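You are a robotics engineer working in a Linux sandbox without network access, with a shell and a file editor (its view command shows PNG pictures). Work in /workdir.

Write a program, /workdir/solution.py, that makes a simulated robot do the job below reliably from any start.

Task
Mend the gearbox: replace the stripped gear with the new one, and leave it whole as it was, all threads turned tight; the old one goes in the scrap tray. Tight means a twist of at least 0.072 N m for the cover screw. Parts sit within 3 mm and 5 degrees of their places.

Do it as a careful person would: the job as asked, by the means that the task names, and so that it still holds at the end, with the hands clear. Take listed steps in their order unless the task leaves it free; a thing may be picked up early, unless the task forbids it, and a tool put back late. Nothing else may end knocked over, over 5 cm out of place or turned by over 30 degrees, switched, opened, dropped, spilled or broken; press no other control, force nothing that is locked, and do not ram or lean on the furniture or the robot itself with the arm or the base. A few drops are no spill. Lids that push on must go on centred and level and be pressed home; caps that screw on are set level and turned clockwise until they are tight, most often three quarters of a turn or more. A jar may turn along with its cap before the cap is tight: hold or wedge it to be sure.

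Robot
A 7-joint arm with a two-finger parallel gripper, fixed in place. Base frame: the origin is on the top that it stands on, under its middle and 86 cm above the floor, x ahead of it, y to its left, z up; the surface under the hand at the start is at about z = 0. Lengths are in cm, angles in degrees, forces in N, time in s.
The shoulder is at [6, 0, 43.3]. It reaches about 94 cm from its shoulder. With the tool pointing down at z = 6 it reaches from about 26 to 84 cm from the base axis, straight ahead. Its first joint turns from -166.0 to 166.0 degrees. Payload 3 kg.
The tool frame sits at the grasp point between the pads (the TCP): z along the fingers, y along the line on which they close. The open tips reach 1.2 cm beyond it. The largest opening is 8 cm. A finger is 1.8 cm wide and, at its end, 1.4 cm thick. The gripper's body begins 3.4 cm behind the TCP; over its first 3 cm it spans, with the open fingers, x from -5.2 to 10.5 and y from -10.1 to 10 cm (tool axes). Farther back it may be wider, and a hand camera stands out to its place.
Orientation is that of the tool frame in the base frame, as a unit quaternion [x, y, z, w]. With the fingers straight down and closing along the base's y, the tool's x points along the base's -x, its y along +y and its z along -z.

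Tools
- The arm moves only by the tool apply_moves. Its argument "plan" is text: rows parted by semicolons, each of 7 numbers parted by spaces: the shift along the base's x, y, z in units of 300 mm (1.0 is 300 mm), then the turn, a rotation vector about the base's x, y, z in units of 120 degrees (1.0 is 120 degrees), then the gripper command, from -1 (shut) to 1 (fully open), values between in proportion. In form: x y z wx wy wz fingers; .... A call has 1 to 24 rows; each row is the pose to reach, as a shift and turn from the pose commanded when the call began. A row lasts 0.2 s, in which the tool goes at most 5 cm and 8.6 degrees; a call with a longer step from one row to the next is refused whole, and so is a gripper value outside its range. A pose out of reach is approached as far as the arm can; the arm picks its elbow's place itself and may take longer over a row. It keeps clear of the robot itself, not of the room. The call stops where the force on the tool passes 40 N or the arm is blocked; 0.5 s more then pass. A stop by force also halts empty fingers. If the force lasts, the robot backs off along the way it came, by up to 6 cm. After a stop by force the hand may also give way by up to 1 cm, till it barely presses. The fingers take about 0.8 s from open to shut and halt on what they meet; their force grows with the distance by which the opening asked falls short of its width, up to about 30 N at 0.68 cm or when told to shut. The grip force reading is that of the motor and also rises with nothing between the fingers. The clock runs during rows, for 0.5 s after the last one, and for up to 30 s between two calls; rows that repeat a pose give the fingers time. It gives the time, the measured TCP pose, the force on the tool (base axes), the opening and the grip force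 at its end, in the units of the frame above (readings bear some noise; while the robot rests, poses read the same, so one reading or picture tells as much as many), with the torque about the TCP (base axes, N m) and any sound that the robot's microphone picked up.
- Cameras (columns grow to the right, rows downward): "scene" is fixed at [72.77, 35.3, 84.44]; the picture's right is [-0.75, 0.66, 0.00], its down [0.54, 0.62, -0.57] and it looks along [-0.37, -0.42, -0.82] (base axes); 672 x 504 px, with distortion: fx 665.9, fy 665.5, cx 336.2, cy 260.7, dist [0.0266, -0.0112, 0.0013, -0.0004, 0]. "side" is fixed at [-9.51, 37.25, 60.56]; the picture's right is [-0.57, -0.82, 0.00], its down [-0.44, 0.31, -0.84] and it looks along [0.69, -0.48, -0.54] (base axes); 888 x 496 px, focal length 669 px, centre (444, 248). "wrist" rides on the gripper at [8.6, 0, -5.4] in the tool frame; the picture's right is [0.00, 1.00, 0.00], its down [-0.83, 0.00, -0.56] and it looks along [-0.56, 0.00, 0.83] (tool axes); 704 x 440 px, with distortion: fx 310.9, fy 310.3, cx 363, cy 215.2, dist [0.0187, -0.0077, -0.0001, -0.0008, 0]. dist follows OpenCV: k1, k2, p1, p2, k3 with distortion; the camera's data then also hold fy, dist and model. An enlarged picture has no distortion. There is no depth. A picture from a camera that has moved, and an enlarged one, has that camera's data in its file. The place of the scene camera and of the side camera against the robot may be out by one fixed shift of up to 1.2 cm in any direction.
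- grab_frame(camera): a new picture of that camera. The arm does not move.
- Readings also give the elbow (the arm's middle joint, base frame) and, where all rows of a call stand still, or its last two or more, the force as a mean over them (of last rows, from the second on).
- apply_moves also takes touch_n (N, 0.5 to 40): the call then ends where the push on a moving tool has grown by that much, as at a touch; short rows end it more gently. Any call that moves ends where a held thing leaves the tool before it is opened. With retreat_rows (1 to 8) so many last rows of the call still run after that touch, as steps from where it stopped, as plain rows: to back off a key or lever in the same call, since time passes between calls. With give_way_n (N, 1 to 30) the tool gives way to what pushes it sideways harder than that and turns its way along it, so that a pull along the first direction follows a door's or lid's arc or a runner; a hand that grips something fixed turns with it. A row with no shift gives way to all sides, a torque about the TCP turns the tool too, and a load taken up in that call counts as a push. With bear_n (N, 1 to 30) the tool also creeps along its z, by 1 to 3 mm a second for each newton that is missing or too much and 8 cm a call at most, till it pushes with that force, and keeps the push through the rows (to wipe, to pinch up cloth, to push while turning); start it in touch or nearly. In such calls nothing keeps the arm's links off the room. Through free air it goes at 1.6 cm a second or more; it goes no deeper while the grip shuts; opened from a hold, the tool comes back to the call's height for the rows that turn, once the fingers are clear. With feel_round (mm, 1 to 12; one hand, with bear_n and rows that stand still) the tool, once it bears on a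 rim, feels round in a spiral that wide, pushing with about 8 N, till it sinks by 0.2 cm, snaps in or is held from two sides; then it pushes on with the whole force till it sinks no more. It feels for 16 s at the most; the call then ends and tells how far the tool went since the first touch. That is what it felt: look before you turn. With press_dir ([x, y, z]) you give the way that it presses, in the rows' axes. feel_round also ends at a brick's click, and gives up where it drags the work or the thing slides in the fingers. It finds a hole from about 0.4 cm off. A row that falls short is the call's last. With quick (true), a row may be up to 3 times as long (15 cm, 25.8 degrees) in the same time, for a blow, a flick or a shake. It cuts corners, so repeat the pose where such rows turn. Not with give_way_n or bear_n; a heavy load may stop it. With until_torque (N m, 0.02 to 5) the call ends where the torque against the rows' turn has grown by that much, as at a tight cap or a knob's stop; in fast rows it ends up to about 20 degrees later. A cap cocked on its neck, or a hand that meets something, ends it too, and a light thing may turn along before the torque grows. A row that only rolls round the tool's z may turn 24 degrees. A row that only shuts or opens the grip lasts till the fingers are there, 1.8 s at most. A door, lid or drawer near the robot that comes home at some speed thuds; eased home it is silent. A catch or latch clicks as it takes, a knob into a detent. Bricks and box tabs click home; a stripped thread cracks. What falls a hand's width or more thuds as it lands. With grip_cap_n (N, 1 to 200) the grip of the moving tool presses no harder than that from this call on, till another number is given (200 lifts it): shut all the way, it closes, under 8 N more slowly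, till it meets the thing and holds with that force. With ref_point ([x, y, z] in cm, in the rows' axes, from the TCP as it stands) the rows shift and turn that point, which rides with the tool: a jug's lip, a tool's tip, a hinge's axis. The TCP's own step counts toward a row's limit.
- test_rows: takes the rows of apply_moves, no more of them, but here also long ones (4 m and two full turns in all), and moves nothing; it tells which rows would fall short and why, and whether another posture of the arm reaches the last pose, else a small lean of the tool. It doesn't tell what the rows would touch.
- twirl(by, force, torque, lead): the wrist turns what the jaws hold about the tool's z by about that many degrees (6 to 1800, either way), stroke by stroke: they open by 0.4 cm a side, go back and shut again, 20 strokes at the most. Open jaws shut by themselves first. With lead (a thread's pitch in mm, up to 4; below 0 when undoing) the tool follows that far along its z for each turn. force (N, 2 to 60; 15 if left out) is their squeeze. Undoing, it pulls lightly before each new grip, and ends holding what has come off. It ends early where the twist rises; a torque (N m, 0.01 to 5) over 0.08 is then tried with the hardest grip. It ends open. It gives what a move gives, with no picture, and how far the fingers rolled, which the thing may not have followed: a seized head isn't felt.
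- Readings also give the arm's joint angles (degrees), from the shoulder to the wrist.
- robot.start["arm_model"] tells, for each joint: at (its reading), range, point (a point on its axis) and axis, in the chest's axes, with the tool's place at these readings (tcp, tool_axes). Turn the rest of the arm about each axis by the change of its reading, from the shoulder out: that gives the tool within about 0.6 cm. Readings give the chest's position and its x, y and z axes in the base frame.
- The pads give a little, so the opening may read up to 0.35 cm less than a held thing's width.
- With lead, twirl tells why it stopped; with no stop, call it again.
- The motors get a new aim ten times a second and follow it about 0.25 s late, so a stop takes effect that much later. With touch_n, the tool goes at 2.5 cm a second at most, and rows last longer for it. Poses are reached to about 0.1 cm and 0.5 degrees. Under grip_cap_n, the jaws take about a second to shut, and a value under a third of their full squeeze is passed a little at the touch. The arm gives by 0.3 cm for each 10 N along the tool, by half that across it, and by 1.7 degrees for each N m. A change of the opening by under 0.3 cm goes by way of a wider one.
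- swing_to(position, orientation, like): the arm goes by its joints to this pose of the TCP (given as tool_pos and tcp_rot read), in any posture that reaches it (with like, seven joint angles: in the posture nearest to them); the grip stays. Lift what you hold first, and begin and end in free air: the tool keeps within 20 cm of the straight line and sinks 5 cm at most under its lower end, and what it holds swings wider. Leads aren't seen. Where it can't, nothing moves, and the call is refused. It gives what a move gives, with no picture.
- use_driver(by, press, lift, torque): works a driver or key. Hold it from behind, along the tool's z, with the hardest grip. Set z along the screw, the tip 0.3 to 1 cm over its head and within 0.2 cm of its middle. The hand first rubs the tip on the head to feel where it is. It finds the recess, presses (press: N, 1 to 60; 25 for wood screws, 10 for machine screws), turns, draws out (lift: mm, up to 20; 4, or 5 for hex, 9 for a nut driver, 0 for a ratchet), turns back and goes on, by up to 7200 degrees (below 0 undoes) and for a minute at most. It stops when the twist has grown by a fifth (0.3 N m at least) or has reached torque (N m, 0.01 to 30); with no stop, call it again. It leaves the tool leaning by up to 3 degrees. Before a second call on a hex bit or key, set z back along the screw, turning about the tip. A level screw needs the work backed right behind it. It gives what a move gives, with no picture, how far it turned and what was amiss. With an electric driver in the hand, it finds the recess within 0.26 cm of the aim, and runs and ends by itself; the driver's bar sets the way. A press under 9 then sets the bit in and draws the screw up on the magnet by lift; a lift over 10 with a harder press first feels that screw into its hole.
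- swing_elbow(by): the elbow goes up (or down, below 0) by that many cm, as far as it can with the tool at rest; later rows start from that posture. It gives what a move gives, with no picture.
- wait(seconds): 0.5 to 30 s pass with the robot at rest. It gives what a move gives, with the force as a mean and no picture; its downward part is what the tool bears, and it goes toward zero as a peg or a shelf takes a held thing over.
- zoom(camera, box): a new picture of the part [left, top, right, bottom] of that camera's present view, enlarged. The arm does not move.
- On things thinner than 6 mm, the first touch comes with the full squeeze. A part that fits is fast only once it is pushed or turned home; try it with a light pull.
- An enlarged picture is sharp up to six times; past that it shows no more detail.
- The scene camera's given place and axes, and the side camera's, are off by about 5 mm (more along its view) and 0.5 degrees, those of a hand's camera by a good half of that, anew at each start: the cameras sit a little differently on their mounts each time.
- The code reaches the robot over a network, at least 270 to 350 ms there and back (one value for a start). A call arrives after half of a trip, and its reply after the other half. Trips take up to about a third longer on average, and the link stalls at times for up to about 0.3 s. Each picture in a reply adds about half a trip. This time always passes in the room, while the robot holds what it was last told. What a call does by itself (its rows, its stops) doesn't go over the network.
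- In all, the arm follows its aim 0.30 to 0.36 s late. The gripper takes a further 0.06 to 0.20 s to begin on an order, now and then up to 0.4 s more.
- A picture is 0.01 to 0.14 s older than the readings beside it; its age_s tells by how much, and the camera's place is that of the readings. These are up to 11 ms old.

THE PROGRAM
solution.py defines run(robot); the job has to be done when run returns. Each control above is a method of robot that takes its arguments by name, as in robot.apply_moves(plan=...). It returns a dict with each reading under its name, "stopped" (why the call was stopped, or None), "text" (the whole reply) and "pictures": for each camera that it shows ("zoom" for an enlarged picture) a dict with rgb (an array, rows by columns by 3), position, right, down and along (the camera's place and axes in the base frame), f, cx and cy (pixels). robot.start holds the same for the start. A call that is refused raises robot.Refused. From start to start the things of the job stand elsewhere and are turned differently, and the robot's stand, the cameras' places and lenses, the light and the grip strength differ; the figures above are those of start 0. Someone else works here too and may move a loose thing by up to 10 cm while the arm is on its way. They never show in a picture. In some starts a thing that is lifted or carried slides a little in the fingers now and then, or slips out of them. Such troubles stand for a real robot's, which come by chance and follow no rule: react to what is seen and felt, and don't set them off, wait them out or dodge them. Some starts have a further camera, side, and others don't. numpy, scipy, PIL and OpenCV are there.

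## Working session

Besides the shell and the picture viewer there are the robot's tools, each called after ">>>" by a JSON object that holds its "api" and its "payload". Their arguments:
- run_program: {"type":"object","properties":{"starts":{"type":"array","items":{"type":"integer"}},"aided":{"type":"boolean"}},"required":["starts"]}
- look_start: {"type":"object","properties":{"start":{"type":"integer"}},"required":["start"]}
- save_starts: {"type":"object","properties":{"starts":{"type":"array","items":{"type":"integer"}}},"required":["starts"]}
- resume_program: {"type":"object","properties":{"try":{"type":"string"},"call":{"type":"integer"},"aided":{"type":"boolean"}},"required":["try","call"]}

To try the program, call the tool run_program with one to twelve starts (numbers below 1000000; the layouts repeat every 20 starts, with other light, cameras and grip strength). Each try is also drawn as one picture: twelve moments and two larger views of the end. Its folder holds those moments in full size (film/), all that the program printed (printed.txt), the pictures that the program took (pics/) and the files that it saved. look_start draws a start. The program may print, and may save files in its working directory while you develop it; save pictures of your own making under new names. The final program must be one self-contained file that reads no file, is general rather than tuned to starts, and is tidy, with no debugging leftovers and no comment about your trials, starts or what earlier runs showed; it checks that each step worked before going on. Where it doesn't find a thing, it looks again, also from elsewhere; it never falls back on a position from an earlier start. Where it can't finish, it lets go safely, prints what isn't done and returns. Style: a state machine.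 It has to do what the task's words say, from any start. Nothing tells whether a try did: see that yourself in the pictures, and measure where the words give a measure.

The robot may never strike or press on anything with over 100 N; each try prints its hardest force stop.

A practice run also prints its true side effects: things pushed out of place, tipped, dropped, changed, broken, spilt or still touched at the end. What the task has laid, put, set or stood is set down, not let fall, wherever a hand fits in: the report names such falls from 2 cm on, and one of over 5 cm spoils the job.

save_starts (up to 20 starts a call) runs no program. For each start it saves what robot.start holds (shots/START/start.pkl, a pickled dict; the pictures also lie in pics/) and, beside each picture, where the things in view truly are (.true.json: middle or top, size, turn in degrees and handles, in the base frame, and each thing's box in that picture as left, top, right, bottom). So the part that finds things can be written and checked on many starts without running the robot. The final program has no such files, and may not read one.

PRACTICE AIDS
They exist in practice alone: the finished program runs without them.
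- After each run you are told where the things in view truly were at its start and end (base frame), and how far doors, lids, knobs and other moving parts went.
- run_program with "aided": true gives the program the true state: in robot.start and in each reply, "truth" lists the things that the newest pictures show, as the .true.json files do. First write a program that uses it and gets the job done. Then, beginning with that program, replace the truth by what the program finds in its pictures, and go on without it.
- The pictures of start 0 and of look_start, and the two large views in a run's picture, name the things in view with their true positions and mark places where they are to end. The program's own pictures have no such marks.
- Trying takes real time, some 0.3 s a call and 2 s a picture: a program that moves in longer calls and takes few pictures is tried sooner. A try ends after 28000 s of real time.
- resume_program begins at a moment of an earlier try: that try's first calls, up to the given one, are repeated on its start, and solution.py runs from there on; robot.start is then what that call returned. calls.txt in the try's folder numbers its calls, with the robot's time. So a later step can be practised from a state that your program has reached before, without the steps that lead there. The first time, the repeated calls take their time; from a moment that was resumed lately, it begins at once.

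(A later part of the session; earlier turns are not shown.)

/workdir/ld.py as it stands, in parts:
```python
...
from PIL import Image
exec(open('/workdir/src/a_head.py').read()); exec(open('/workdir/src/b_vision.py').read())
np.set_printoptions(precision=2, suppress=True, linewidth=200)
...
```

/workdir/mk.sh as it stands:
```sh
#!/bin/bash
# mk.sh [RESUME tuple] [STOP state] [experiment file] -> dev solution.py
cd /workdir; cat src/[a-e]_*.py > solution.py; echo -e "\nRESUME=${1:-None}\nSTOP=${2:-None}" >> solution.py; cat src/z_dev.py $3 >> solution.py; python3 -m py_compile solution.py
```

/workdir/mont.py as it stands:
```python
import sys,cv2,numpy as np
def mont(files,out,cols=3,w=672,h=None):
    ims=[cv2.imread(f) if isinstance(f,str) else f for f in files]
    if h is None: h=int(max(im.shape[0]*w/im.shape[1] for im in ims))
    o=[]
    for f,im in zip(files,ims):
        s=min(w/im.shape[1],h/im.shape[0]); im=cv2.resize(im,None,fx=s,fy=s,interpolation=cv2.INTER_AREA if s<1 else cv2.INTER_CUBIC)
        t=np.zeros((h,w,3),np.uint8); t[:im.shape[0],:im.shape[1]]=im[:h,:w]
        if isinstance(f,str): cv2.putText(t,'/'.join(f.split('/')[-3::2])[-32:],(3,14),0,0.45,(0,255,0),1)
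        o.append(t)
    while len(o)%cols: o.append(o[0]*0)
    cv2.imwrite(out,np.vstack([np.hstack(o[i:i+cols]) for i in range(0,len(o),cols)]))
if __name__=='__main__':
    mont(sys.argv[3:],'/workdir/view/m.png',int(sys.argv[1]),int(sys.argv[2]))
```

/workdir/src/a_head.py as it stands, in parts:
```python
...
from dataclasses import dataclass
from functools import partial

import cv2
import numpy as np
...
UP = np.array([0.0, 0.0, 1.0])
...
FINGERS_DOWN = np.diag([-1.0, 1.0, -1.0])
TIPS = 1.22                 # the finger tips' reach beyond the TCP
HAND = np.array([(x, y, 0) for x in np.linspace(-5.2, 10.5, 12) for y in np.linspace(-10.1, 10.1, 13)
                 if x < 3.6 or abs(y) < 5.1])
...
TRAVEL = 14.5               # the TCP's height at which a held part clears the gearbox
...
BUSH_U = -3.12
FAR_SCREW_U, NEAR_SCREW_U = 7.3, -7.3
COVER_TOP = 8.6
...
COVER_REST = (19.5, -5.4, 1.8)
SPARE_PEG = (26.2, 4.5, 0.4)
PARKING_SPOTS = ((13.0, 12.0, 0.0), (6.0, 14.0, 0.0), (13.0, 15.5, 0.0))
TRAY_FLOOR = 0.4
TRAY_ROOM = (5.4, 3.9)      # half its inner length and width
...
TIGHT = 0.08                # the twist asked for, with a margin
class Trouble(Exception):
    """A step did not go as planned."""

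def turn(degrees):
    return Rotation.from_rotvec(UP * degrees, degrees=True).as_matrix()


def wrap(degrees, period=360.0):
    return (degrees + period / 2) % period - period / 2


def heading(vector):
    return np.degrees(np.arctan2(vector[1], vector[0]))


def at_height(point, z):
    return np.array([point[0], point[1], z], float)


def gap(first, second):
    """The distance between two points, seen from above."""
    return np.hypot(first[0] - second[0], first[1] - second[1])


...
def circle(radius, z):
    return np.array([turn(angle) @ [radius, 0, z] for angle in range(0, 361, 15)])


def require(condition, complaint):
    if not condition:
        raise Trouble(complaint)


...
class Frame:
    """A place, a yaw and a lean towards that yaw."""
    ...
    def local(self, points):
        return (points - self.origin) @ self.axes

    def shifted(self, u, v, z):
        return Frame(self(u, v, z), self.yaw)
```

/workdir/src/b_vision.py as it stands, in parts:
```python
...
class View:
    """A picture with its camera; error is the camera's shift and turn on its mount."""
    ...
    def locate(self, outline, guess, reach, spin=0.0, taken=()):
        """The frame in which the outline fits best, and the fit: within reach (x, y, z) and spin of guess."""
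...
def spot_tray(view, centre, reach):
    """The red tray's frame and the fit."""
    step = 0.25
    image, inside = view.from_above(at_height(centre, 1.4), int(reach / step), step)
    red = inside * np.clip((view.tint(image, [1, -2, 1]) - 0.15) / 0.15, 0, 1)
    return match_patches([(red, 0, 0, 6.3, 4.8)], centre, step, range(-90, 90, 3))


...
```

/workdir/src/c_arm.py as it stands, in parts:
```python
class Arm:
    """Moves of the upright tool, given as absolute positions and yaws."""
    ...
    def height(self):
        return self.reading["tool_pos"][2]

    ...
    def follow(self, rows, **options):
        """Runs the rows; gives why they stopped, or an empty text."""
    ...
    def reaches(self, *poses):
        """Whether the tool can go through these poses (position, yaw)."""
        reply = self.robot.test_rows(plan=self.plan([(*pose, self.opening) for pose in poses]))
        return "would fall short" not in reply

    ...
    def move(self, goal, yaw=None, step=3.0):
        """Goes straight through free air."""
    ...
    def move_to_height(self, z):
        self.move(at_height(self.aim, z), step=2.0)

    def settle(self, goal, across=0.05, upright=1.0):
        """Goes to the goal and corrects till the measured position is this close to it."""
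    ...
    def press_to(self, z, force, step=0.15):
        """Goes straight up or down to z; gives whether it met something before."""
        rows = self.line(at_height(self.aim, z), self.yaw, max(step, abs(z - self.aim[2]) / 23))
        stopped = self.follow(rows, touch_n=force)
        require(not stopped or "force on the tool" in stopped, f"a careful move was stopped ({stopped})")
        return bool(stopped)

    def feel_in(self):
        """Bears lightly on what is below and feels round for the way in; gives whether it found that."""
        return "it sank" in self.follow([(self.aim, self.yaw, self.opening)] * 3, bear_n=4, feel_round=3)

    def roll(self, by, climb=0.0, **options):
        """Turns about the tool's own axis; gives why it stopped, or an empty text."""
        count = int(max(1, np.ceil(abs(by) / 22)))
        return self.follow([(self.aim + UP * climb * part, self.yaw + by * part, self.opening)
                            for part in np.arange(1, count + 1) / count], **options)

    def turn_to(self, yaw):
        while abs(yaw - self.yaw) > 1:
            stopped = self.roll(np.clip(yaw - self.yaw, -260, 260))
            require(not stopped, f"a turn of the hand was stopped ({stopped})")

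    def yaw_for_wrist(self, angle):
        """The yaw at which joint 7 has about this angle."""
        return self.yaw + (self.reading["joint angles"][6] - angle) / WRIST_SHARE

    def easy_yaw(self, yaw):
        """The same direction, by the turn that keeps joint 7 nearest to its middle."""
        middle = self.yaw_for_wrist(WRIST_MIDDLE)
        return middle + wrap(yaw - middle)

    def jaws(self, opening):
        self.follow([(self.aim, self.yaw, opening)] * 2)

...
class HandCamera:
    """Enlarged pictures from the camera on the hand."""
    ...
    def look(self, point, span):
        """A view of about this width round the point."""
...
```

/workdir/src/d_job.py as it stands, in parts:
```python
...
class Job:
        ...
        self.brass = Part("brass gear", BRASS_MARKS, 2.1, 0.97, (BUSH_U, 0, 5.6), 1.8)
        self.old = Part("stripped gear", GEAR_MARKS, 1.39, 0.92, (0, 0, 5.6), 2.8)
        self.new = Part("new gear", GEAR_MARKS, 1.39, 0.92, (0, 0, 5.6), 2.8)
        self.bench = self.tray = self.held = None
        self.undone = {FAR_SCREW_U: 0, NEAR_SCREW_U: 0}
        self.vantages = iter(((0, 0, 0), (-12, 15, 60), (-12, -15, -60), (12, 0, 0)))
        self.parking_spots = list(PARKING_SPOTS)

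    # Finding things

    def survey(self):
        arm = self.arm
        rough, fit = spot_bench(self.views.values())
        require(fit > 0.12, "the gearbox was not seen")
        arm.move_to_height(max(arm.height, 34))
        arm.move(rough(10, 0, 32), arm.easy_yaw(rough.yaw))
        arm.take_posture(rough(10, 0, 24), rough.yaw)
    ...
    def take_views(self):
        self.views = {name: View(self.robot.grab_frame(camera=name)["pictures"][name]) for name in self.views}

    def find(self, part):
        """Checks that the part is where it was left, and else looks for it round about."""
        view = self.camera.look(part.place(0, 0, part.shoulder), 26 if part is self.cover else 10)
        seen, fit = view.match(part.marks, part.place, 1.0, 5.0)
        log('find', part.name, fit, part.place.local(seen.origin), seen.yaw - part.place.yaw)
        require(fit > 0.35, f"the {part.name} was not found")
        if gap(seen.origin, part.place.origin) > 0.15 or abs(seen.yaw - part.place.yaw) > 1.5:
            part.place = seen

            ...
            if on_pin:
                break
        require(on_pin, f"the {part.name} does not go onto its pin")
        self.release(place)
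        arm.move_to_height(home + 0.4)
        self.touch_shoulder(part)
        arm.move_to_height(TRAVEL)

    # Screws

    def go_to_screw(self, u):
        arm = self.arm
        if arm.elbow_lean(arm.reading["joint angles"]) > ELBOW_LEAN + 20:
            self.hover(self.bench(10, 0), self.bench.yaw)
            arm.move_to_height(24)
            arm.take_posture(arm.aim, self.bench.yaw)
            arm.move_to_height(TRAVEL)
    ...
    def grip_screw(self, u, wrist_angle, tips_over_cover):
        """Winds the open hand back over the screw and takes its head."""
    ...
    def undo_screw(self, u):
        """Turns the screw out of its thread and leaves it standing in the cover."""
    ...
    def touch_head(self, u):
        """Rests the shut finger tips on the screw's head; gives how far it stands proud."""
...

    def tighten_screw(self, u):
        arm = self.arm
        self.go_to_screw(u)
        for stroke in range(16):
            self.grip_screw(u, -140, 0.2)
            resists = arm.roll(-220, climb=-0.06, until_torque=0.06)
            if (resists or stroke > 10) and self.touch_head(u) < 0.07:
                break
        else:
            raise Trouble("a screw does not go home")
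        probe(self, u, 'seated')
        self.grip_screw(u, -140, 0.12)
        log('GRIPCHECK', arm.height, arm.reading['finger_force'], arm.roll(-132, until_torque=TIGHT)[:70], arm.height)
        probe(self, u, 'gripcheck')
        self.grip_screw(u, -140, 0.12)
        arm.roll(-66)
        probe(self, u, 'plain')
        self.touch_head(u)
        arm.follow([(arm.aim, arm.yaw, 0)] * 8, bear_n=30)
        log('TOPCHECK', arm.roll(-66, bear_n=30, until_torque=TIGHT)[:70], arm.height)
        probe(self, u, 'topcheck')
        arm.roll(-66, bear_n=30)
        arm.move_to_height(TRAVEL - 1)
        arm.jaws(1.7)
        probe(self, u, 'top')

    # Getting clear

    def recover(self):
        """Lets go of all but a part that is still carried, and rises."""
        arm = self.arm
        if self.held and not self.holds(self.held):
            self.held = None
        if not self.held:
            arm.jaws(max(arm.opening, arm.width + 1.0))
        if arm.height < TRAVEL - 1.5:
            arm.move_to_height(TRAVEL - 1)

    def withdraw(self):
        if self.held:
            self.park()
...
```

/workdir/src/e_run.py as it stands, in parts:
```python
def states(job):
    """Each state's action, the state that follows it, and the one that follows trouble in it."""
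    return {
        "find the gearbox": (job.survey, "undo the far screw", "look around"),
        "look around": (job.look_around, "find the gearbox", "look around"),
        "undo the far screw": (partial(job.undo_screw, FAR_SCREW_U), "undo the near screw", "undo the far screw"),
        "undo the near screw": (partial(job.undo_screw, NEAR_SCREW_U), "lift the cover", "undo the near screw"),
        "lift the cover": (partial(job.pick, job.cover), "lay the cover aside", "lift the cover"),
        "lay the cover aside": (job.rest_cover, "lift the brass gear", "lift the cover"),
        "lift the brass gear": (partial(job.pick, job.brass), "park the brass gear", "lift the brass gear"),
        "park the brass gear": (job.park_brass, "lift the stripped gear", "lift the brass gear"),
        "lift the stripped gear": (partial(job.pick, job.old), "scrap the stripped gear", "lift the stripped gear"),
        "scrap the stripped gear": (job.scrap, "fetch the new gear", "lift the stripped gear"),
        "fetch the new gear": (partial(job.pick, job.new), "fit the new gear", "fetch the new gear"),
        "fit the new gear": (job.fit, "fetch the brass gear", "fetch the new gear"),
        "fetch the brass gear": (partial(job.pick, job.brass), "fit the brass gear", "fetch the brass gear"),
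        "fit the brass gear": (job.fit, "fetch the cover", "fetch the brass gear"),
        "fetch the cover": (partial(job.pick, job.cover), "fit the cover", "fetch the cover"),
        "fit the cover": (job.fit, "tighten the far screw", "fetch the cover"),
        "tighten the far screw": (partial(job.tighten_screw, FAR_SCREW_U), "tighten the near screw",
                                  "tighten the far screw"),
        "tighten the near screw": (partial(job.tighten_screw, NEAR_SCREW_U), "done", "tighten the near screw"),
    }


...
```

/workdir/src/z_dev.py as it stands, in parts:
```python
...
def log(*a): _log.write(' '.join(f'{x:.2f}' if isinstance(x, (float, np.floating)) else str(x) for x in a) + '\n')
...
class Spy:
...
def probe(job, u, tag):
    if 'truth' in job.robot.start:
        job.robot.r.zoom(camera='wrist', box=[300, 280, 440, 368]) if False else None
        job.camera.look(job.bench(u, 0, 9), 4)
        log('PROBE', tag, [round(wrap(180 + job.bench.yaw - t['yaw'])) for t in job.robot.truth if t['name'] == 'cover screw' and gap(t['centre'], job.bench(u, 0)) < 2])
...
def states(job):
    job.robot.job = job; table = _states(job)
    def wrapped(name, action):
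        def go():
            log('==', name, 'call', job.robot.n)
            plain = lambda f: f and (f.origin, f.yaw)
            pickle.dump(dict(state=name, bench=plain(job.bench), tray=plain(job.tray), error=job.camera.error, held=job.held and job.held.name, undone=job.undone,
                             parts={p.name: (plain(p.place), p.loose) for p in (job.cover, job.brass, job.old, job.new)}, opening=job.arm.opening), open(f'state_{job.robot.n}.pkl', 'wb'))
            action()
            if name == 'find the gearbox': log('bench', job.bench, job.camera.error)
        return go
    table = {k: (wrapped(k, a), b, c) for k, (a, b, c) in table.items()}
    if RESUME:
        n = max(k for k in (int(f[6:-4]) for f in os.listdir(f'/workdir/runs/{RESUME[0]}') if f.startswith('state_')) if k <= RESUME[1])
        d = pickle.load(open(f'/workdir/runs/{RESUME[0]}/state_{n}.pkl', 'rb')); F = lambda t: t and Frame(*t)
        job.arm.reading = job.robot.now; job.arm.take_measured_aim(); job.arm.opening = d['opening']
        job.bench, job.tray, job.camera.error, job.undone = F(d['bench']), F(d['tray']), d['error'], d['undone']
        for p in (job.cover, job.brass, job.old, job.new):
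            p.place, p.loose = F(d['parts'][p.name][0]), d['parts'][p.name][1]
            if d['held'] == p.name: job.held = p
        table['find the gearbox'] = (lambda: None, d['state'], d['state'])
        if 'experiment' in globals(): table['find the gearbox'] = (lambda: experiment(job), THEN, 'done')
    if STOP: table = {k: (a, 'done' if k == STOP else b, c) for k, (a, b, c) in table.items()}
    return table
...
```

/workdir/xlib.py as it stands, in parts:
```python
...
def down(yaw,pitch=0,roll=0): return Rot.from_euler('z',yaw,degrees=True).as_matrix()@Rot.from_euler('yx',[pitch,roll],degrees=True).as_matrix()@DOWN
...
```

```bash
cd /workdir; cp -r src src_v1; python3 - <<'E'
p='src/a_head.py'; s=open(p).read()
s=s.replace("PARKING_SPOTS = ((13.0, 12.0, 0.0), (6.0, 14.0, 0.0), (13.0, 15.5, 0.0))\n","FREE_SPOT = (13.0, 12.0, 0.0)\nFLOOR = 0.2                 # between the heights of the table and of the mat\n")
open(p,'w').write(s)
s=open('src/d_job.py').read()
screws=s[s.index('    # Screws'):s.index('    def tighten_screw')]
survey=s[s.index('    # Finding things'):s.index('    def find(self')]
new='''@dataclass(eq=False)
class Part:
    """A thing that is carried by its upright stem; heights count from its foot."""
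    name: str
    outline: tuple
    shoulder: float         # the face on which the finger tips come to rest
    top: float              # the end of the stem
    stem: float             # its width
    seat: tuple             # the part's place in the gearbox
    entry: float            # how far above its seat it meets its pin
    topple: float = 0.0     # a gear's lean when it rests on its rim
    spin: float = 0.0       # the turn to allow for in looking for it; a gear's doesn't show
    hand_turn: float = 0.0  # the hand's yaw against the part's
    hang: float = 0.0       # how far below the TCP its foot is while it is held
    place: Frame = None     # where it was last known to be
    loose: bool = False     # whether it may have left that place

    @property
    def touch_height(self):
        return self.place.origin[2] + self.shoulder + TIPS

    def best_pose(self, view, near, reach, spin, taken=()):
        """Where the view shows it within reach of near, standing or toppled, and the fit."""
        guesses = [(Frame(near.origin, near.yaw), spin)]
        if self.topple:
            guesses.append((Frame(near.origin + 0.2 * UP, near.yaw, self.topple), 180))
        found = [view.locate(self.outline, guess, (reach, reach, 0), spin, taken) for guess, spin in guesses]
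        log('poses', self.name, [(near.local(f.origin), round(f.yaw - near.yaw, 1), round(float(fit), 2)) for f, fit in found])
        frame, fit = max(found, key=lambda pair: pair[1])
        return Frame(at_height(frame.origin, near.origin[2]), frame.yaw, frame.lean), fit


GEAR_OUTLINE = circle(2.2, 1.39), circle(0.2, 2.22)
BRASS_OUTLINE = circle(2.5, 2.1), circle(0.5, 5.6)
COVER_OUTLINE = (circle(1.13, 1.8), circle(0.55, 1.8),
                 *(np.linspace((-4.7, v, z), (10.9, v, z), 16) for v in (-2.3, 2.3) for z in (0, 0.6)))


class Job:
    """The steps of the repair. Each raises Trouble unless it has worked."""

    def __init__(self, robot):
        self.robot = robot
        self.arm = Arm(robot)
        self.camera = HandCamera(robot, self.arm)
        self.views = {name: View(picture) for name, picture in robot.start["pictures"].items()}
        self.cover = Part("cover", COVER_OUTLINE, 0.6, 1.8, 2.15, (BUSH_U, 0, 8.0), 3.2, spin=25, hand_turn=-90)
        self.brass = Part("brass gear", BRASS_OUTLINE, 2.1, 5.6, 0.97, (BUSH_U, 0, 5.6), 1.8, topple=36)
        self.old = Part("stripped gear", GEAR_OUTLINE, 1.39, 2.22, 0.92, (0, 0, 5.6), 2.8, topple=26)
        self.new = Part("new gear", GEAR_OUTLINE, 1.39, 2.22, 0.92, (0, 0, 5.6), 2.8, topple=26)
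        self.bench = self.tray = self.held = None
        self.undone = {FAR_SCREW_U: 0, NEAR_SCREW_U: 0}
        self.vantages = cycle(((0, 0, 0), (-12, 15, 60), (-12, -15, -60), (12, 0, 0)))

'''+survey+'''    def look_at(self, point, yaw, span):
        """A view of the point from above it, or from as near to that as the arm is at ease."""
        shoulder = np.array(self.arm.model["point"][1]) + self.arm.reading["chest position"]
        outward = Frame(at_height(shoulder, 0), heading(point - shoulder))
        self.hover(outward(np.clip(gap(point, shoulder), 26, 75), 0), yaw)
        return self.camera.look(point, span)

    def find_tray(self):
        for attempt in range(4):
            if self.tray is None:
                if attempt:
                    self.take_views()
                found = [spot_tray(view, self.bench.origin, 42) for view in self.views.values()]
                self.tray = max(found, key=lambda pair: pair[1])[0]
            seen, fit = spot_tray(self.look_at(self.tray.origin, self.bench.yaw - 90, 99), self.tray.origin, 22)
            log('tray', seen, fit)
            near = gap(seen.origin, self.tray.origin) < 4
            self.tray = seen if fit > 0.45 else None
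            if self.tray and near:
                return
        raise Trouble("the scrap tray was not found")

    def sees(self, part, yaw):
        """Whether a close look shows the part about where it should be; notes just where."""
        view = self.look_at(part.place(0, 0, part.shoulder), yaw, 26 if part is self.cover else 14)
        seen, fit = part.best_pose(view, part.place, 1.5, part.spin)
        moved = gap(seen.origin, part.place.origin) > 0.15 or seen.lean or part.place.lean or part is self.cover
        if fit > 0.42 and moved:
            part.place = seen
        return fit > 0.42

    def find(self, part, yaw):
        """Checks that the part is where it was left, and else looks for it all round."""
        if self.sees(part, yaw):
            return
        last = part.place
        taken = [gear.place.origin for gear in (self.brass, self.old, self.new) if gear is not part]
        for point, side in product((last.origin, self.bench(13, 0), self.bench(-4, 0)), (-90, 90, 0)):
            floor, yaw = Frame(at_height(point, FLOOR), last.yaw), self.bench.yaw + side
            view = self.look_at(floor.origin, yaw, 99)
            part.place, fit = part.best_pose(view, floor, 13, 180 if part.spin else 0, taken)
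            if fit > 0.35 and self.sees(part, yaw):
                return
        part.place = last
        raise Trouble(f"the {part.name} was not found")

    # Carrying parts

    def hover(self, point, yaw, z=TRAVEL):
        arm = self.arm
        if arm.aim[2] < z - 0.3:
            arm.move_to_height(z)
        arm.move(at_height(point, z), arm.easy_yaw(yaw))

    def room(self, part, point, yaw):
        """Whether the hand keeps off the gearbox and the brass gear, and its least distance from anything."""
        hand = point + HAND @ (turn(yaw) @ FINGERS_DOWN).T
        u, v, _ = self.bench.local(hand).T
        work = np.hypot(np.maximum(abs(u) - FAR_SCREW_U, 0), v).min() - 1.0
        if part is not self.brass:
            work = min(work, gap(hand.T, self.brass.place.origin).min() - 1.0)
        leaflet, stand = v.min() + 15, gap(hand.T, (0, 0)).min() - 17
        return work > 0.7, min(work, leaflet, stand)

    def free_pose(self, part, points, z, across=None):
        """The point and yaw at which the hand can come down to z with the most room; or square to a direction."""
        arm = self.arm
        if across is None:
            yaws = [arm.yaw_for_wrist(angle) for angle in range(-180, 91, 10)]
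        else:
            yaws = [arm.easy_yaw(across + side) for side in (-90, 90)]
        for point, yaw in sorted(product(points, yaws), key=lambda pose: self.room(part, *pose), reverse=True):
            if arm.reaches((arm.aim, yaw), (at_height(point, 11), yaw), (at_height(point, z), yaw)):
                log('pose', self.bench.local(point), wrap(yaw - self.bench.yaw), self.room(part, point, yaw))
                return point, yaw
        raise Trouble("the hand has no room to come down")

    def come_down(self, point, z):
        """Lowers the hand to this height over the point, stopping at anything that is in the way."""
        require(not self.arm.press_to(z, 5, 0.5), "something is in the way")
        self.arm.settle(at_height(point, z), 0.12)

    def touch_shoulder(self, part, tolerance):
        """Rests the open finger tips on the part; checks that it stands at its height."""
        touched = self.arm.press_to(part.touch_height - tolerance - 0.4, 3)
        require(touched and abs(self.arm.height - part.touch_height) < tolerance,
                f"the {part.name} is not at its height")

    def stand_up(self, part):
        """Closes the fingers slowly round the stem of a toppled gear, along its lean, which sets it upright."""
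        arm, foot = self.arm, part.place.origin
        tip = part.place(part.stem / 2, 0, part.top)
        z = max(tip[2] - 0.5 + TIPS, part.touch_height + 0.1)
        over, yaw = self.free_pose(part, [(foot + part.place(0, 0, part.top)) / 2], z, part.place.yaw)
        wide, narrow = gap(tip, foot) + part.stem / 2 + 1.0, part.stem + 0.1
        self.hover(over, yaw)
        arm.jaws(wide)
        self.come_down(over, z + 1.5)
        arm.press_to(z, 5)
        arm.follow([(at_height(over + (foot - over) * share, arm.aim[2]), arm.yaw, wide + (narrow - wide) * share)
                    for share in np.linspace(0, 1, 12)])
        arm.jaws(part.stem + 1.3)
        part.place = Frame(foot, part.place.yaw)

    def holds(self, part):
        return abs(self.arm.width - part.stem) < 0.3

    def pick(self, part):
        if self.held is part:
            return
        arm = self.arm
        if part.loose:
            self.find(part, part.place.yaw + part.hand_turn)
        if part.place.lean:
            self.stand_up(part)
            self.find(part, arm.yaw)
            require(not part.place.lean, f"the {part.name} does not stand up")
        if part.touch_height < COVER_TOP - 1:
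            across = part.place.yaw if part is self.cover else None
            part.hand_turn = self.free_pose(part, [part.place.origin], part.touch_height, across)[1] - part.place.yaw
        self.hover(part.place.origin, part.place.yaw + part.hand_turn)
        arm.jaws(part.stem + 1.3)
        part.loose = True
        self.come_down(part.place.origin, part.touch_height + 1.5)
        self.touch_shoulder(part, 0.5)
        arm.move_to_height(arm.aim[2] + 0.1)
        arm.jaws(0)
        require(self.holds(part), f"the fingers missed the {part.name}")
        gripped_at = arm.aim[2]
        if all(arm.press_to(gripped_at + part.entry + 0.5, 15, 0.25) for _ in range(3)):
            arm.press_to(gripped_at, 5)
            raise Trouble(f"the {part.name} is stuck")
        self.held = part
        require(self.holds(part), f"the {part.name} slipped from the fingers")

    def check_grip(self):
        """Looks how the held part hangs: it may have slid down or turned in the fingers."""
        arm, part = self.arm, self.held
        require(self.holds(part), f"the {part.name} slipped from the fingers")
        slack = (part.top - part.shoulder) / 2
        guess = Frame(arm.position - UP * (TIPS + part.shoulder + slack), arm.yaw - part.hand_turn)
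        view = self.camera.look(guess(0, 0, part.shoulder), 26 if part is self.cover else 10)
        seen, fit = view.locate(part.outline, guess, (0, 0, slack), part.spin)
        part.hang, part.hand_turn = arm.height - seen.origin[2], arm.yaw - seen.yaw
        log('GRIP', part.name, 'slide', part.hang - part.shoulder - TIPS - 0.1, 'turn', seen.yaw - guess.yaw, 'fit', fit)

    def bring_over(self, place):
        """Holds the part over the place, turned as it should stand there."""
        self.hover(place.origin, place.yaw + self.held.hand_turn)
        self.check_grip()
        self.hover(place.origin, place.yaw + self.held.hand_turn)

    def lower(self, place, height):
        """Lowers the held part till its foot is this high above the place, or till it meets something."""
        z = place.origin[2] + self.held.hang + height
        if not self.arm.press_to(z, 4, 0.5):
            self.arm.settle(at_height(place.origin, z), 0.07)

    def release(self, place):
        part, self.held = self.held, None
        part.place = place
        self.arm.jaws(part.stem + 1.3)

    def set_down(self, place):
        """Lowers the held part till it stands at the place below, and lets go."""
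        arm, part = self.arm, self.held
        self.lower(place, 1.2)
        require(arm.press_to(place.origin[2] + part.hang - 0.8, 4), f"nothing bears the {part.name}")
        self.check_grip()
        require(arm.height - part.hang < place.origin[2] + 0.5, f"something is in the way of the {part.name}")
        self.release(place)
        arm.move_to_height(arm.aim[2] + part.top)

    def slide_on(self, place):
        """Slides the held part home on its pin, lets go and feels that it is down."""
        arm, part = self.arm, self.held
        self.bring_over(place)
        self.lower(place, part.entry + 0.7)
        for wiggle in (0, 1, -1, 2.5, -2.5):
            home = place.origin[2] + part.hang
            arm.press_to(home - 0.5, 3, 0.1)
            if arm.height > home + 0.15:
                arm.feel_in()
            self.check_grip()
            if arm.height - part.hang < place.origin[2] + 0.25:
                break
            arm.move(at_height(place.origin, arm.height + 0.3), place.yaw + part.hand_turn + wiggle)
        else:
            raise Trouble(f"the {part.name} does not go onto its pin")
        self.release(place)
        arm.move_to_height(part.touch_height + 0.5)
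        self.touch_shoulder(part, 0.16)
        arm.move_to_height(TRAVEL)

    def lay_aside(self, spot):
        place = self.bench.shifted(*spot)
        self.bring_over(place)
        self.set_down(place)

    def park_brass(self):
        """Stands the brass gear on the spare peg or, where that is out of reach, in the cover's bush."""
        place = self.bench.shifted(*SPARE_PEG)
        beyond = place(2, 0)
        if not self.arm.reaches((at_height(beyond, TRAVEL), place.yaw), (at_height(beyond, 3), place.yaw)):
            place = self.cover.place.shifted(0, 0, 0.2)
        self.slide_on(place)

    def scrap(self):
        arm, part = self.arm, self.old
        self.find_tray()
        self.check_grip()
        spots = [self.tray(u, v, TRAY_FLOOR) for u in (0, -2.2, 2.2) for v in (0, -0.7, 0.7)]
        spot, yaw = self.free_pose(part, spots, TRAY_FLOOR + part.hang - 0.8)
        above = arm.aim
        arm.turn_to(yaw)
        arm.move(at_height(spot, 11))
        self.set_down(Frame(spot, yaw))
        arm.move_to_height(11)
        arm.move(above)
        self.find_tray()
        self.find(part, arm.yaw)
        u, v, _ = self.tray.local(part.place.origin)
        require(abs(u) < TRAY_ROOM[0] and abs(v) < TRAY_ROOM[1], "the stripped gear is not in the tray")

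    def fit(self):
        self.slide_on(self.bench.shifted(*self.held.seat))

'''+screws+'''    def tighten_screw(self, u):
        """Runs the screw home between the fingers, then turns it with the tips pressed on its head."""
        arm = self.arm
        self.go_to_screw(u)
        for stroke in range(16):
            self.grip_screw(u, -140, 0.2)
            resists = arm.roll(-220, climb=-0.06, until_torque=0.06)
            if (resists or stroke > 10) and self.touch_head(u) < 0.07:
                break
        else:
            raise Trouble("a screw does not go home")
        probe(self, u, 'seated')
        self.grip_screw(u, -140, 0.12)
        arm.roll(-66)
        probe(self, u, 'plain')
        self.touch_head(u)
        arm.follow([(arm.aim, arm.yaw, 0)] * 8, bear_n=30)
        stopped = arm.roll(-66, bear_n=30, until_torque=TIGHT)
        probe(self, u, 'topcheck')
        arm.roll(-66, bear_n=30)
        arm.move_to_height(TRAVEL - 1)
        probe(self, u, 'top')
        require("torque" in stopped, "a screw does not get tight")

    # Getting clear

    def recover(self):
        """Lets go of all but a part that is still carried, and rises."""
        arm = self.arm
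        if self.held and not self.holds(self.held):
            self.held = None
        if not self.held:
            arm.jaws(max(arm.opening, arm.width + 1.0))
        if arm.height < TRAVEL - 1.5:
            arm.move_to_height(TRAVEL - 1)

    def withdraw(self):
        if self.held:
            self.lay_aside(FREE_SPOT)
        if self.bench:
            self.hover(self.bench(10, 0), self.bench.yaw)
            self.arm.move_to_height(28)
        self.arm.jaws(8)


'''
open('src/d_job.py','w').write(new)
p='src/a_head.py'; s=open(p).read()
s=s.replace("from functools import partial\n","from functools import partial\nfrom itertools import cycle, product\n"); open(p,'w').write(s)
p='src/e_run.py'; s=open(p).read()
s=s.replace('''"lay the cover aside": (job.rest_cover, ''','''"lay the cover aside": (partial(job.lay_aside, COVER_REST), '''); open(p,'w').write(s)
p='src/z_dev.py'; s=open(p).read()
s=s.replace("plain = lambda f: f and (f.origin, f.yaw)","plain = lambda f: f and (f.origin, f.yaw, f.lean)")
s=s.replace("(plain(p.place), p.loose)","(plain(p.place), p.loose, p.hand_turn)")
s=s.replace("            if d['held']","            p.hand_turn = (*d['parts'][p.name], p.hand_turn)[2]\n            if d['held']")
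open(p,'w').write(s)
E
grep -h -E "GRIPCHECK|TOPCHECK" runs/023_start7/log.txt; grep -h "until_torque" runs/023_start7/log.txt | tail -2 | cut -c1-330
```

```text
GRIPCHECK 10.00 33.80 stopped in row 3: the torque grew by the amount asked; the commanded p 9.99
TOPCHECK stopped in row 2: the torque grew by the amount asked; the commanded p 10.23
GRIPCHECK 9.95 33.60 stopped in row 3: the torque grew by the amount asked; the commanded p 9.95
TOPCHECK stopped in row 2: the torque grew by the amount asked; the commanded p 10.23
  553 1108.3 apply {'until_torque': 0.08} [-7.28 -0.03  9.95] y119 j7 -114 el-1 F [0.4, -0.4, -0.4] T -0.04 w 0.78 34.10 stopped in row 3: the torque grew by the amount asked 
  571 1136.3 apply {'bear_n': 30, 'until_torque': 0.08} [-7.24 -0.01 10.23] y119 j7 -113 el-1 F [-0.8, -0.8, 1.4] T 0.05 w 0.00 24.60 stopped in row 2: the torque grew by the amount asked 
```

```bash
cd /workdir; python3 - <<'E'
p='src/d_job.py'; s=open(p).read()
s=s.replace("        self.release(place)\n        arm.move_to_height(arm.aim[2] + part.top)\n","        self.release(place)\n")
s=s.replace('raise Trouble(f"the {part.name} is stuck")','raise Stuck(f"the {part.name} is stuck")')
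s=s.replace('''    def check_grip(self):''','''    def lift_cover(self):
        """Picks the cover up; if it is still held down, the screws are turned further out."""
        try:
            self.pick(self.cover)
        except Stuck:
            self.recover()
            for u in (FAR_SCREW_U, NEAR_SCREW_U):
                self.undo_screw(u)
            raise

    def check_grip(self):''')
open(p,'w').write(s)
p='src/a_head.py'; s=open(p).read()
s=s.replace('''def turn(degrees)''','''class Stuck(Trouble):
    """A part does not come away."""


def turn(degrees)''')
open(p,'w').write(s)
p='src/e_run.py'; s=open(p).read()
s=s.replace('''"lift the cover": (partial(job.pick, job.cover), ''','''"lift the cover": (job.lift_cover, ''')
open(p,'w').write(s)
E
./mk.sh
```

```text
(no output)
```

>>> {"api": "run_program", "payload": {"starts": [0,30,35,14,5,1], "aided": true}}

```text
start 0: the program ran to its end; ended at 1176 s after 489 calls; force stops 0; side effects: none; picture: runs/027_start0/film.png
truly, at the start (base frame, cm): black gear middle [53.7, -4.9, 6.4], turned 180.0 degrees; new gear middle [69.9, -0.4, 1.5], turned 180.0 degrees; brass output gear middle [47.8, -4.9, 8.4], turned 180.0 degrees; gearbox cover middle [50.9, -4.9, 8.9], turned 180.0 degrees; cover screw middle [58.2, -4.9, 8.2], turned -180.0 degrees; cover screw middle [43.6, -4.9, 8.2], turned -180.0 degrees; stripped gear middle [50.9, -4.9, 6.7], turned 180.0 degrees; scrap tray top [25.4, -10.6, 0.4], turned -172.0 degrees; leaflet middle [46.0, -32.2, 13.3], turned -171.0 degrees; scrap tray middle [25.4, -10.6, 1.3], turned -172.0 degrees; cross screwdriver middle [24.6, -0.7, 1.5], turned 175.0 degrees; black wall adapter middle [65.0, -55.3, 17.0], turned 180.0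 degrees
truly, at the end (base frame, cm): black gear middle [53.7, -4.9, 6.4], turned 180.0 degrees; new gear middle [50.9, -4.9, 6.7], turned 177.0 degrees; brass output gear middle [87.9, -3.9, 1.8], turned -44.0 degrees; gearbox cover middle [73.6, -10.3, 2.7], turned -180.0 degrees; cover screw middle [80.9, -10.3, 2.0], turned -143.0 degrees; cover screw middle [66.3, -10.3, 2.0], turned -146.0 degrees; stripped gear middle [27.4, -10.6, 1.5], turned 101.0 degrees; scrap tray top [25.4, -10.6, 0.4], turned -172.0 degrees; leaflet middle [48.7, -35.8, 13.3], turned -178.0 degrees; cross screwdriver middle [24.6, -0.7, 1.5], turned 175.0 degrees
Trouble: a move was stopped (stopped in row 6: the held thing left the tool; the commanded pose is now the measured one).
Trouble: the brass gear does not stand up.
Trouble: the brass gear was not found.
Trouble: the brass gear does not stand up.
Trouble: the brass gear is not at its height.
Not done: fetch the brass gear, fit the brass gear, fetch the cover, fit the cover, tighten the far screw, tighten the near screw.

start 30: the program ran to its end; ended at 727 s after 394 calls; force stops 0; side effects: none; picture: runs/027_start30/film.png
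truly, at the start (base frame, cm): black gear middle [4.9, 58.7, 6.4], turned -90.0 degrees; new gear middle [0.4, 74.9, 1.5], turned -90.0 degrees; brass output gear middle [4.9, 52.8, 8.4], turned -90.0 degrees; gearbox cover middle [4.9, 55.9, 8.9], turned -90.0 degrees; cover screw middle [4.9, 63.2, 8.2], turned -90.0 degrees; cover screw middle [4.9, 48.6, 8.2], turned -90.0 degrees; stripped gear middle [4.9, 55.9, 6.7], turned -90.0 degrees; scrap tray top [9.7, 30.3, 0.4], turned -59.0 degrees; black tool tray middle [32.5, 11.6, 3.0], turned -90.0 degrees; leaflet middle [36.4, 52.0, 13.3], turned -104.0 degrees; orange desoldering pump middle [33.5, 6.6, 1.5], turned -82.0 degrees; scrap tray middle [9.7, 30.3, 1.3], turned -59.0 degrees
truly, at the end (base frame, cm): black gear middle [4.9, 58.7, 6.4], turned 6.0 degrees; new gear middle [4.9, 55.9, 6.7], turned -89.0 degrees; brass output gear middle [10.1, 75.6, 4.9], turned -89.0 degrees; gearbox cover middle [10.4, 78.6, 2.7], turned -97.0 degrees; cover screw middle [11.3, 85.9, 2.0], turned -67.0 degrees; cover screw middle [9.6, 71.3, 2.0], turned -63.0 degrees; stripped gear middle [8.8, 32.1, 1.5], turned 175.0 degrees; scrap tray top [9.7, 30.3, 0.4], turned -59.0 degrees; leaflet middle [36.4, 52.0, 13.3], turned -104.0 degrees
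Trouble: the new gear is not at its height.
Trouble: the new gear is not at its height.
Trouble: the new gear is not at its height.
Trouble: the hand has no room to come down.
Trouble: the hand has no room to come down.
Trouble: the hand has no room to come down.
Not done: fetch the new gear, fit the new gear, fetch the brass gear, fit the brass gear, fetch the cover, fit the cover, tighten the far screw, tighten the near screw.

start 35: the program ran to its end; ended at 1137 s after 579 calls; force stops 0; side effects: none; picture: runs/027_start35/film.png
truly, at the start (base frame, cm): black gear middle [4.9, 58.7, 6.4], turned -90.0 degrees; new gear middle [0.4, 74.9, 1.5], turned -90.0 degrees; brass output gear middle [4.9, 52.8, 8.4], turned -90.0 degrees; gearbox cover middle [4.9, 55.9, 8.9], turned -90.0 degrees; cover screw middle [4.9, 63.2, 8.2], turned -90.0 degrees; cover screw middle [4.9, 48.6, 8.2], turned -90.0 degrees; stripped gear middle [4.9, 55.9, 6.7], turned -90.0 degrees; scrap tray top [11.3, 34.5, 0.4], turned -100.0 degrees; scrap tray middle [11.3, 34.5, 1.3], turned -100.0 degrees; cross screwdriver middle [-2.3, 28.1, 1.5], turned -89.0 degrees; leaflet middle [31.3, 57.8, 13.3], turned -99.0 degrees
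truly, at the end (base frame, cm): black gear middle [4.9, 58.7, 6.4], turned -90.0 degrees; new gear middle [4.9, 55.9, 6.7], turned -91.0 degrees; brass output gear middle [4.9, 52.8, 8.4], turned -90.0 degrees; gearbox cover middle [4.9, 55.9, 8.9], turned -90.0 degrees; cover screw middle [4.9, 63.2, 8.2], turned -90.0 degrees; cover screw middle [4.9, 48.6, 8.2], turned -89.0 degrees; stripped gear middle [10.7, 32.3, 1.5], turned -178.0 degrees; scrap tray top [11.3, 34.5, 0.4], turned -100.0 degrees; leaflet middle [31.3, 57.8, 13.3], turned -99.0 degrees; scrap tray middle [11.3, 34.5, 1.3], turned -100.0 degrees
Trouble: the new gear is not at its height.
The gearbox is mended.

start 14: the program ran to its end; ended at 1083 s after 529 calls; force stops 0; side effects: none; picture: runs/027_start14/film.png
truly, at the start (base frame, cm): black gear middle [58.7, -4.9, 6.4], turned 180.0 degrees; new gear middle [74.9, -0.4, 1.5], turned 180.0 degrees; brass output gear middle [52.8, -4.9, 8.4], turned 180.0 degrees; gearbox cover middle [55.9, -4.9, 8.9], turned 180.0 degrees; cover screw middle [63.2, -4.9, 8.2], turned 180.0 degrees; cover screw middle [48.6, -4.9, 8.2], turned 180.0 degrees; stripped gear middle [55.9, -4.9, 6.7], turned 180.0 degrees; scrap tray top [38.2, -4.9, 0.4], turned 87.0 degrees; leaflet middle [56.3, -25.8, 13.3], turned 179.0 degrees; scrap tray middle [38.2, -4.9, 1.3], turned 87.0 degrees; cross screwdriver middle [35.5, 7.4, 1.5], turned -176.0 degrees; black tool tray middle [11.6, -32.5, 3.0], turned 180.0 degrees; black wall adapter middle [70.0, -55.3, 17.0], turned 180.0 degrees
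truly, at the end (base frame, cm): black gear middle [58.7, -4.9, 6.4], turned 180.0 degrees; new gear middle [55.9, -4.9, 6.7], turned -178.0 degrees; brass output gear middle [52.8, -4.9, 8.4], turned 179.0 degrees; gearbox cover middle [55.9, -4.9, 8.9], turned -180.0 degrees; cover screw middle [63.2, -4.9, 8.2], turned -172.0 degrees; cover screw middle [48.6, -4.9, 8.2], turned -174.0 degrees; stripped gear middle [37.6, -3.2, 1.5], turned 168.0 degrees; scrap tray top [38.2, -4.9, 0.4], turned 87.0 degrees; leaflet middle [56.3, -25.8, 13.3], turned 179.0 degrees; scrap tray middle [38.2, -4.9, 1.3], turned 87.0 degrees; cross screwdriver middle [35.5, 7.4, 1.5], turned -176.0 degrees
The gearbox is mended.

start 5: the program ran to its end; ended at 1059 s after 534 calls; force stops 1, the hardest at 40 N; side effects: none; picture: runs/027_start5/film.png
truly, at the start (base frame, cm): black gear middle [38.7, -4.9, 6.4], turned 180.0 degrees; new gear middle [54.9, -0.4, 1.5], turned 180.0 degrees; brass output gear middle [32.8, -4.9, 8.4], turned 180.0 degrees; gearbox cover middle [35.9, -4.9, 8.9], turned 180.0 degrees; cover screw middle [43.2, -4.9, 8.2], turned 180.0 degrees; cover screw middle [28.6, -4.9, 8.2], turned 180.0 degrees; stripped gear middle [35.9, -4.9, 6.7], turned 180.0 degrees; scrap tray top [23.4, -13.8, 0.4], turned 160.0 degrees; cross screwdriver middle [23.1, 2.6, 1.5], turned -147.0 degrees; scrap tray middle [23.4, -13.8, 1.3], turned 160.0 degrees
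truly, at the end (base frame, cm): black gear middle [38.7, -4.9, 6.4], turned 180.0 degrees; new gear middle [35.9, -4.9, 6.7], turned -178.0 degrees; brass output gear middle [32.8, -4.9, 8.4], turned -180.0 degrees; gearbox cover middle [35.9, -4.9, 8.9], turned -180.0 degrees; cover screw middle [43.2, -4.9, 8.2], turned -178.0 degrees; cover screw middle [28.6, -4.9, 8.2], turned -175.0 degrees; stripped gear middle [23.7, -13.5, 1.5], turned 104.0 degrees; scrap tray top [23.4, -13.8, 0.4], turned 160.0 degrees; cross screwdriver middle [23.1, 2.6, 1.5], turned -147.0 degrees; leaflet middle [37.1, -34.9, 13.3], turned 177.0 degrees; scrap tray middle [23.4, -13.8, 1.3], turned 160.0 degrees
The gearbox is mended.

start 1: the program ran to its end; ended at 1046 s after 518 calls; force stops 0; side effects: none; picture: runs/027_start1/film.png
truly, at the start (base frame, cm): black gear middle [53.7, -4.9, 6.4], turned 180.0 degrees; new gear middle [69.9, -0.4, 1.5], turned 180.0 degrees; brass output gear middle [47.8, -4.9, 8.4], turned 180.0 degrees; gearbox cover middle [50.9, -4.9, 8.9], turned 180.0 degrees; cover screw middle [58.2, -4.9, 8.2], turned 180.0 degrees; cover screw middle [43.6, -4.9, 8.2], turned 180.0 degrees; stripped gear middle [50.9, -4.9, 6.7], turned 180.0 degrees; scrap tray top [26.8, -8.7, 0.4], turned 172.0 degrees; cross screwdriver middle [24.8, 4.7, 1.5], turned 164.0 degrees
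truly, at the end (base frame, cm): black gear middle [53.7, -4.9, 6.4], turned 180.0 degrees; new gear middle [50.9, -4.9, 6.7], turned 171.0 degrees; brass output gear middle [47.8, -4.9, 8.4], turned -180.0 degrees; gearbox cover middle [50.9, -4.9, 8.9], turned -180.0 degrees; cover screw middle [58.2, -4.9, 8.2], turned -172.0 degrees; cover screw middle [43.6, -4.9, 8.2], turned -173.0 degrees; stripped gear middle [29.0, -8.8, 1.5], turned 77.0 degrees; scrap tray top [26.8, -8.7, 0.4], turned 172.0 degrees; leaflet middle [44.1, -34.7, 13.3], turned 163.0 degrees; scrap tray middle [26.8, -8.7, 1.3], turned 172.0 degrees; cross screwdriver middle [24.8, 4.7, 1.5], turned 164.0 degrees
The gearbox is mended.
```

```bash
cd /workdir; cat > lg.sh <<'E'
#!/bin/bash
# lg.sh run 'from' 'to' [maxlines]: compact log
sed -n "/$2/,/$3/p" /workdir/runs/$1/log.txt | sed -E 's/stopped in row//; s/the force on the tool changed by as much as was asked/TOUCH/; s/ apply / /; s/ j7 -?[0-9]+ el-?[0-9]+//; s/ T -?[0-9.]+//; s/\{.touch_n.: ([0-9]+)\}/t\1/; s/ +/ /g; s/it sank and bears again, or is held from two sides/SANK/; s/the tool went since the first touch//' | cut -c1-${W:-190} | head -${4:-60}
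E
chmod +x lg.sh; for s in 0 30 35 14 5 1; do echo "## $s"; grep -E "^GRIP|^PROBE" runs/027_start$s/log.txt | sed 's/GRIP //; s/ gear//; s/slide //; s/turn //; s/fit //; s/PROBE //' | tr '\n' ';'; echo; done; ./lg.sh 027_start30 '== fetch the new' 'XXX' 46
```

```text
## 0
cover -0.10 0.00 0.36;cover -0.02 -0.21 0.48;brass 1.76 0.00 0.11;brass 1.72 0.00 0.07;stripped 0.35 0.00 0.10;stripped -0.01 0.00 0.35;new -0.06 0.00 0.10;new 0.47 0.00 0.09;
## 30
cover -0.21 -0.35 0.39;cover -0.12 -0.48 0.49;brass -0.18 0.00 0.08;brass -0.14 0.00 0.10;brass -0.14 0.00 0.10;stripped 0.04 0.00 0.33;stripped 0.02 0.00 0.36;new 0.39 0.00 0.05;new 0.37 0.00 0.05;new 0.72 0.00 0.09;new 0.62 0.00 0.13;
## 35
cover 0.00 -1.44 0.37;cover 0.00 1.37 0.52;brass -0.10 0.00 0.05;brass -0.14 0.00 0.07;stripped 0.04 0.00 0.39;stripped 0.02 0.00 0.48;new 0.06 0.00 0.36;new 0.45 0.00 0.12;new 0.11 0.00 0.35;new 0.59 0.00 0.12;brass 0.83 0.00 0.10;brass 0.82 0.00 0.08;cover 0.03 -0.21 0.45;cover -0.06 -1.31 0.32;seated [-13];plain [-13];topcheck [-6];top [0];seated [-15];plain [-14];topcheck [-6];top [-1];
## 14
cover 0.01 2.47 0.36;cover 0.03 -3.16 0.52;brass 0.66 0.00 0.06;brass -0.17 0.00 0.08;stripped 0.71 0.00 0.04;stripped 0.30 0.00 0.10;new 0.10 0.00 0.19;new 0.49 0.00 0.03;brass -0.08 0.00 0.08;brass 2.47 0.00 0.07;cover -0.02 0.21 0.38;cover 0.00 -0.21 0.31;seated [-23];plain [-19];topcheck [-14];top [-8];seated [-21];plain [-21];topcheck [-15];top [-6];
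## 5
cover 0.05 1.92 0.38;cover 0.00 -2.13 0.52;brass 0.63 0.00 0.07;brass -0.03 0.00 0.04;stripped 0.59 0.00 0.10;stripped 0.07 0.00 0.31;new -0.18 0.00 0.16;new 0.06 0.00 0.13;brass -0.01 0.00 0.11;brass -0.06 0.00 0.09;cover -0.05 0.21 0.43;cover -0.08 0.00 0.32;seated [-17];plain [-13];topcheck [-8];top [-2];seated [-24];plain [-16];topcheck [-9];top [-5];
## 1
cover -0.04 -0.27 0.37;cover -0.02 0.21 0.49;brass 0.70 0.00 0.05;brass -0.06 0.00 0.09;stripped 0.71 0.00 0.09;stripped 0.03 0.00 0.30;new 0.49 0.00 -0.01;new 0.48 0.00 -0.01;brass 0.53 0.00 0.05;brass -0.11 0.00 0.06;cover 0.03 0.00 0.38;cover 0.00 -0.21 0.29;seated [-25];plain [-17];topcheck [-13];top [-8];seated [-21];plain [-20];topcheck [-13];top [-7];
== fetch the new gear call 250
 251 529.0 [18.87 4.67 14.47] y0 F [0.2, -0.3, 0.1] w 2.19 0.10 
 252 zoom {'camera': 'wrist'}
poses new gear [(array([-0.02, 0.02, 0. ]), np.float64(0.0), 0.7), (array([0.94, 0.01, 0.2 ]), np.float64(-180.6), 0.55)]
pose [19. 4.5 0.4] -112.47 (np.True_, np.float64(2.4959867192347875))
 254 534.3 [18.92 4.49 14.57] y-112 F [0.5, -0.7, 0.5] w 2.19 0.00 
 255 535.7 [18.92 4.48 14.56] y-112 F [-0.8, 0.1, -0.8] w 2.19 0.10 
 256 540.9 t5 [19.01 4.47 4.47] y-112 F [0.1, 0.0, -0.5] w 2.19 0.10 
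 257 542.3 [19. 4.49 4.57] y-112 F [-0.6, 0.1, -0.3] w 2.19 0.10 
 258 545.9 t3 [19.01 4.55 3.02] y-112 F [0.3, 0.6, 0.3] w 2.19 0.00 14: TOUCH 
 259 547.3 [19.02 4.55 3.02] y-112 F [0.8, 0.7, -0.4] w 2.19 0.10 
 260 549.2 [19.02 4.55 3.04] y-112 F [-0.3, 0.2, 0.7] w 0.86 33.10 
 261 553.0 t15 [18.9 4.57 6.43] y-112 F [0.5, -1.2, 0.7] w 0.86 33.00 
 truth new gear [18.9 4.6 4.9] y0 t0
== fit the new gear call 261
 262 555.2 [18.9 4.5 14.63] y-112 F [-0.2, 0.4, -0.9] w 0.86 32.70 
 truth new gear [19. 4.6 13.1] y0 t0
 263 557.9 [ 0.29 0.19 14.88] y-112 F [-0.5, -0.8, -0.7] w 0.86 33.00 
 truth new gear [ 0.3 0.2 13.3] y0 t0; scrap tra [-25.6 -4.8 1.3] y31 t0
 264 zoom {'camera': 'wrist'}
GRIP new gear slide 0.39 turn 0.00 fit 0.05
 265 559.9 [ 0.09 0.11 14.64] y-112 F [0.2, 0.7, -0.8] w 0.86 33.50 
 truth new gear [ 0.1 0.1 13.1] y0 t0
 266 561.9 t4 [-0.08 -0.14 11.99] y-112 F [0.6, 0.4, -0.7] w 0.86 33.00 
 truth new gear [-0. -0.2 10.5] y0 t0
 267 563.3 [-0.07 -0.12 12. ] y-112 F [0.0, -0.7, -0.3] w 0.86 33.30 
 truth new gear [-0. -0.1 10.5] y0 t0
 268 564.8 [-0.11 -0.03 12.19] y-112 F [0.0, -0.1, -0.5] w 0.86 33.20 
 truth new gear [-0.1 -0.1 10.7] y0 t0
 269 566.2 [-0.01 0.02 12.2 ] y-112 F [-0.1, 0.4, -0.1] w 0.86 32.50 
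 truth new gear [-0. 0. 10.7] y0 t0
 270 568.7 t3 [ 0.04 -0.04 11.03] y-112 F [-0.3, -0.3, 0.7] w 0.86 33.50 8: TOUCH 
 truth new gear [ 0.1 -0.1 9.5] y0 t0
 271 575.4 {'bear_n': 4, 'feel_round': 3} [-0.06 -0.02 8.24] y-112 F [-1.0, 0.3, 0.0] w 0.86 32.90 3: SANK {'': [-0.04, -0.08, -2.77]}
 truth new gear [-0. 0. 6.7] y0 t0
 272 zoom {'camera': 'wrist'}
GRIP new gear slide 0.37 turn 0.00 fit 0.05
 273 578.2 [-0.2 -0.07 8.24] y-112 F [2.4, -4.9, 1.6] w 2.12 0.10 
 truth black gea [2.8 0. 6.4] y23 t1
 274 579.6 [-0.21 -0.07 8.46] y-112 F [2.0, -2.8, -2.3] w 2.14 0.10 
 truth black gea [2.8 0. 6.6] y25 t1; new gear [-0. 0. 6.9] y0 t1
 275 581.2 t3 [-0.2 -0.1 8.42] y-112 F [1.9, -1.8, -0.9] w 2.16 0.10 4: TOUCH 
 truth black gea [2.8 0. 6.6] y29 t1; new gear [-0. 0. 6.8] y-1 t1
!! Trouble: the new gear is not at its height.
 276 582.8 [ 0.13 -0.25 8.46] y-112 F [5.5, 3.9, -1.7] w 3.12 0.10 
 truth black gea [2.8 0. 6.6] y131 t1; new gear [-0. 0. 6.8] y3 t2
```

```bash
cd /workdir; ls runs/027_start14/pics | grep zoom.png | tr '\n' ' '; python3 mont.py 4 470 $(ls runs/027_start14/pics/*zoom.png | sed -n '4,21p' | grep -v XX | head -20)
```

```text
007_zoom.png 010_zoom.png 012_zoom.png 217_zoom.png 222_zoom.png 237_zoom.png 246_zoom.png 263_zoom.png 264_zoom.png 271_zoom.png 277_zoom.png 279_zoom.png 281_zoom.png 294_zoom.png 300_zoom.png 307_zoom.png 321_zoom.png 326_zoom.png 334_zoom.png 346_zoom.png 352_zoom.png 448_zoom.png 457_zoom.png 466_zoom.png 469_zoom.png 559_zoom.png 568_zoom.png 577_zoom.png 580_zoom.png 
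```

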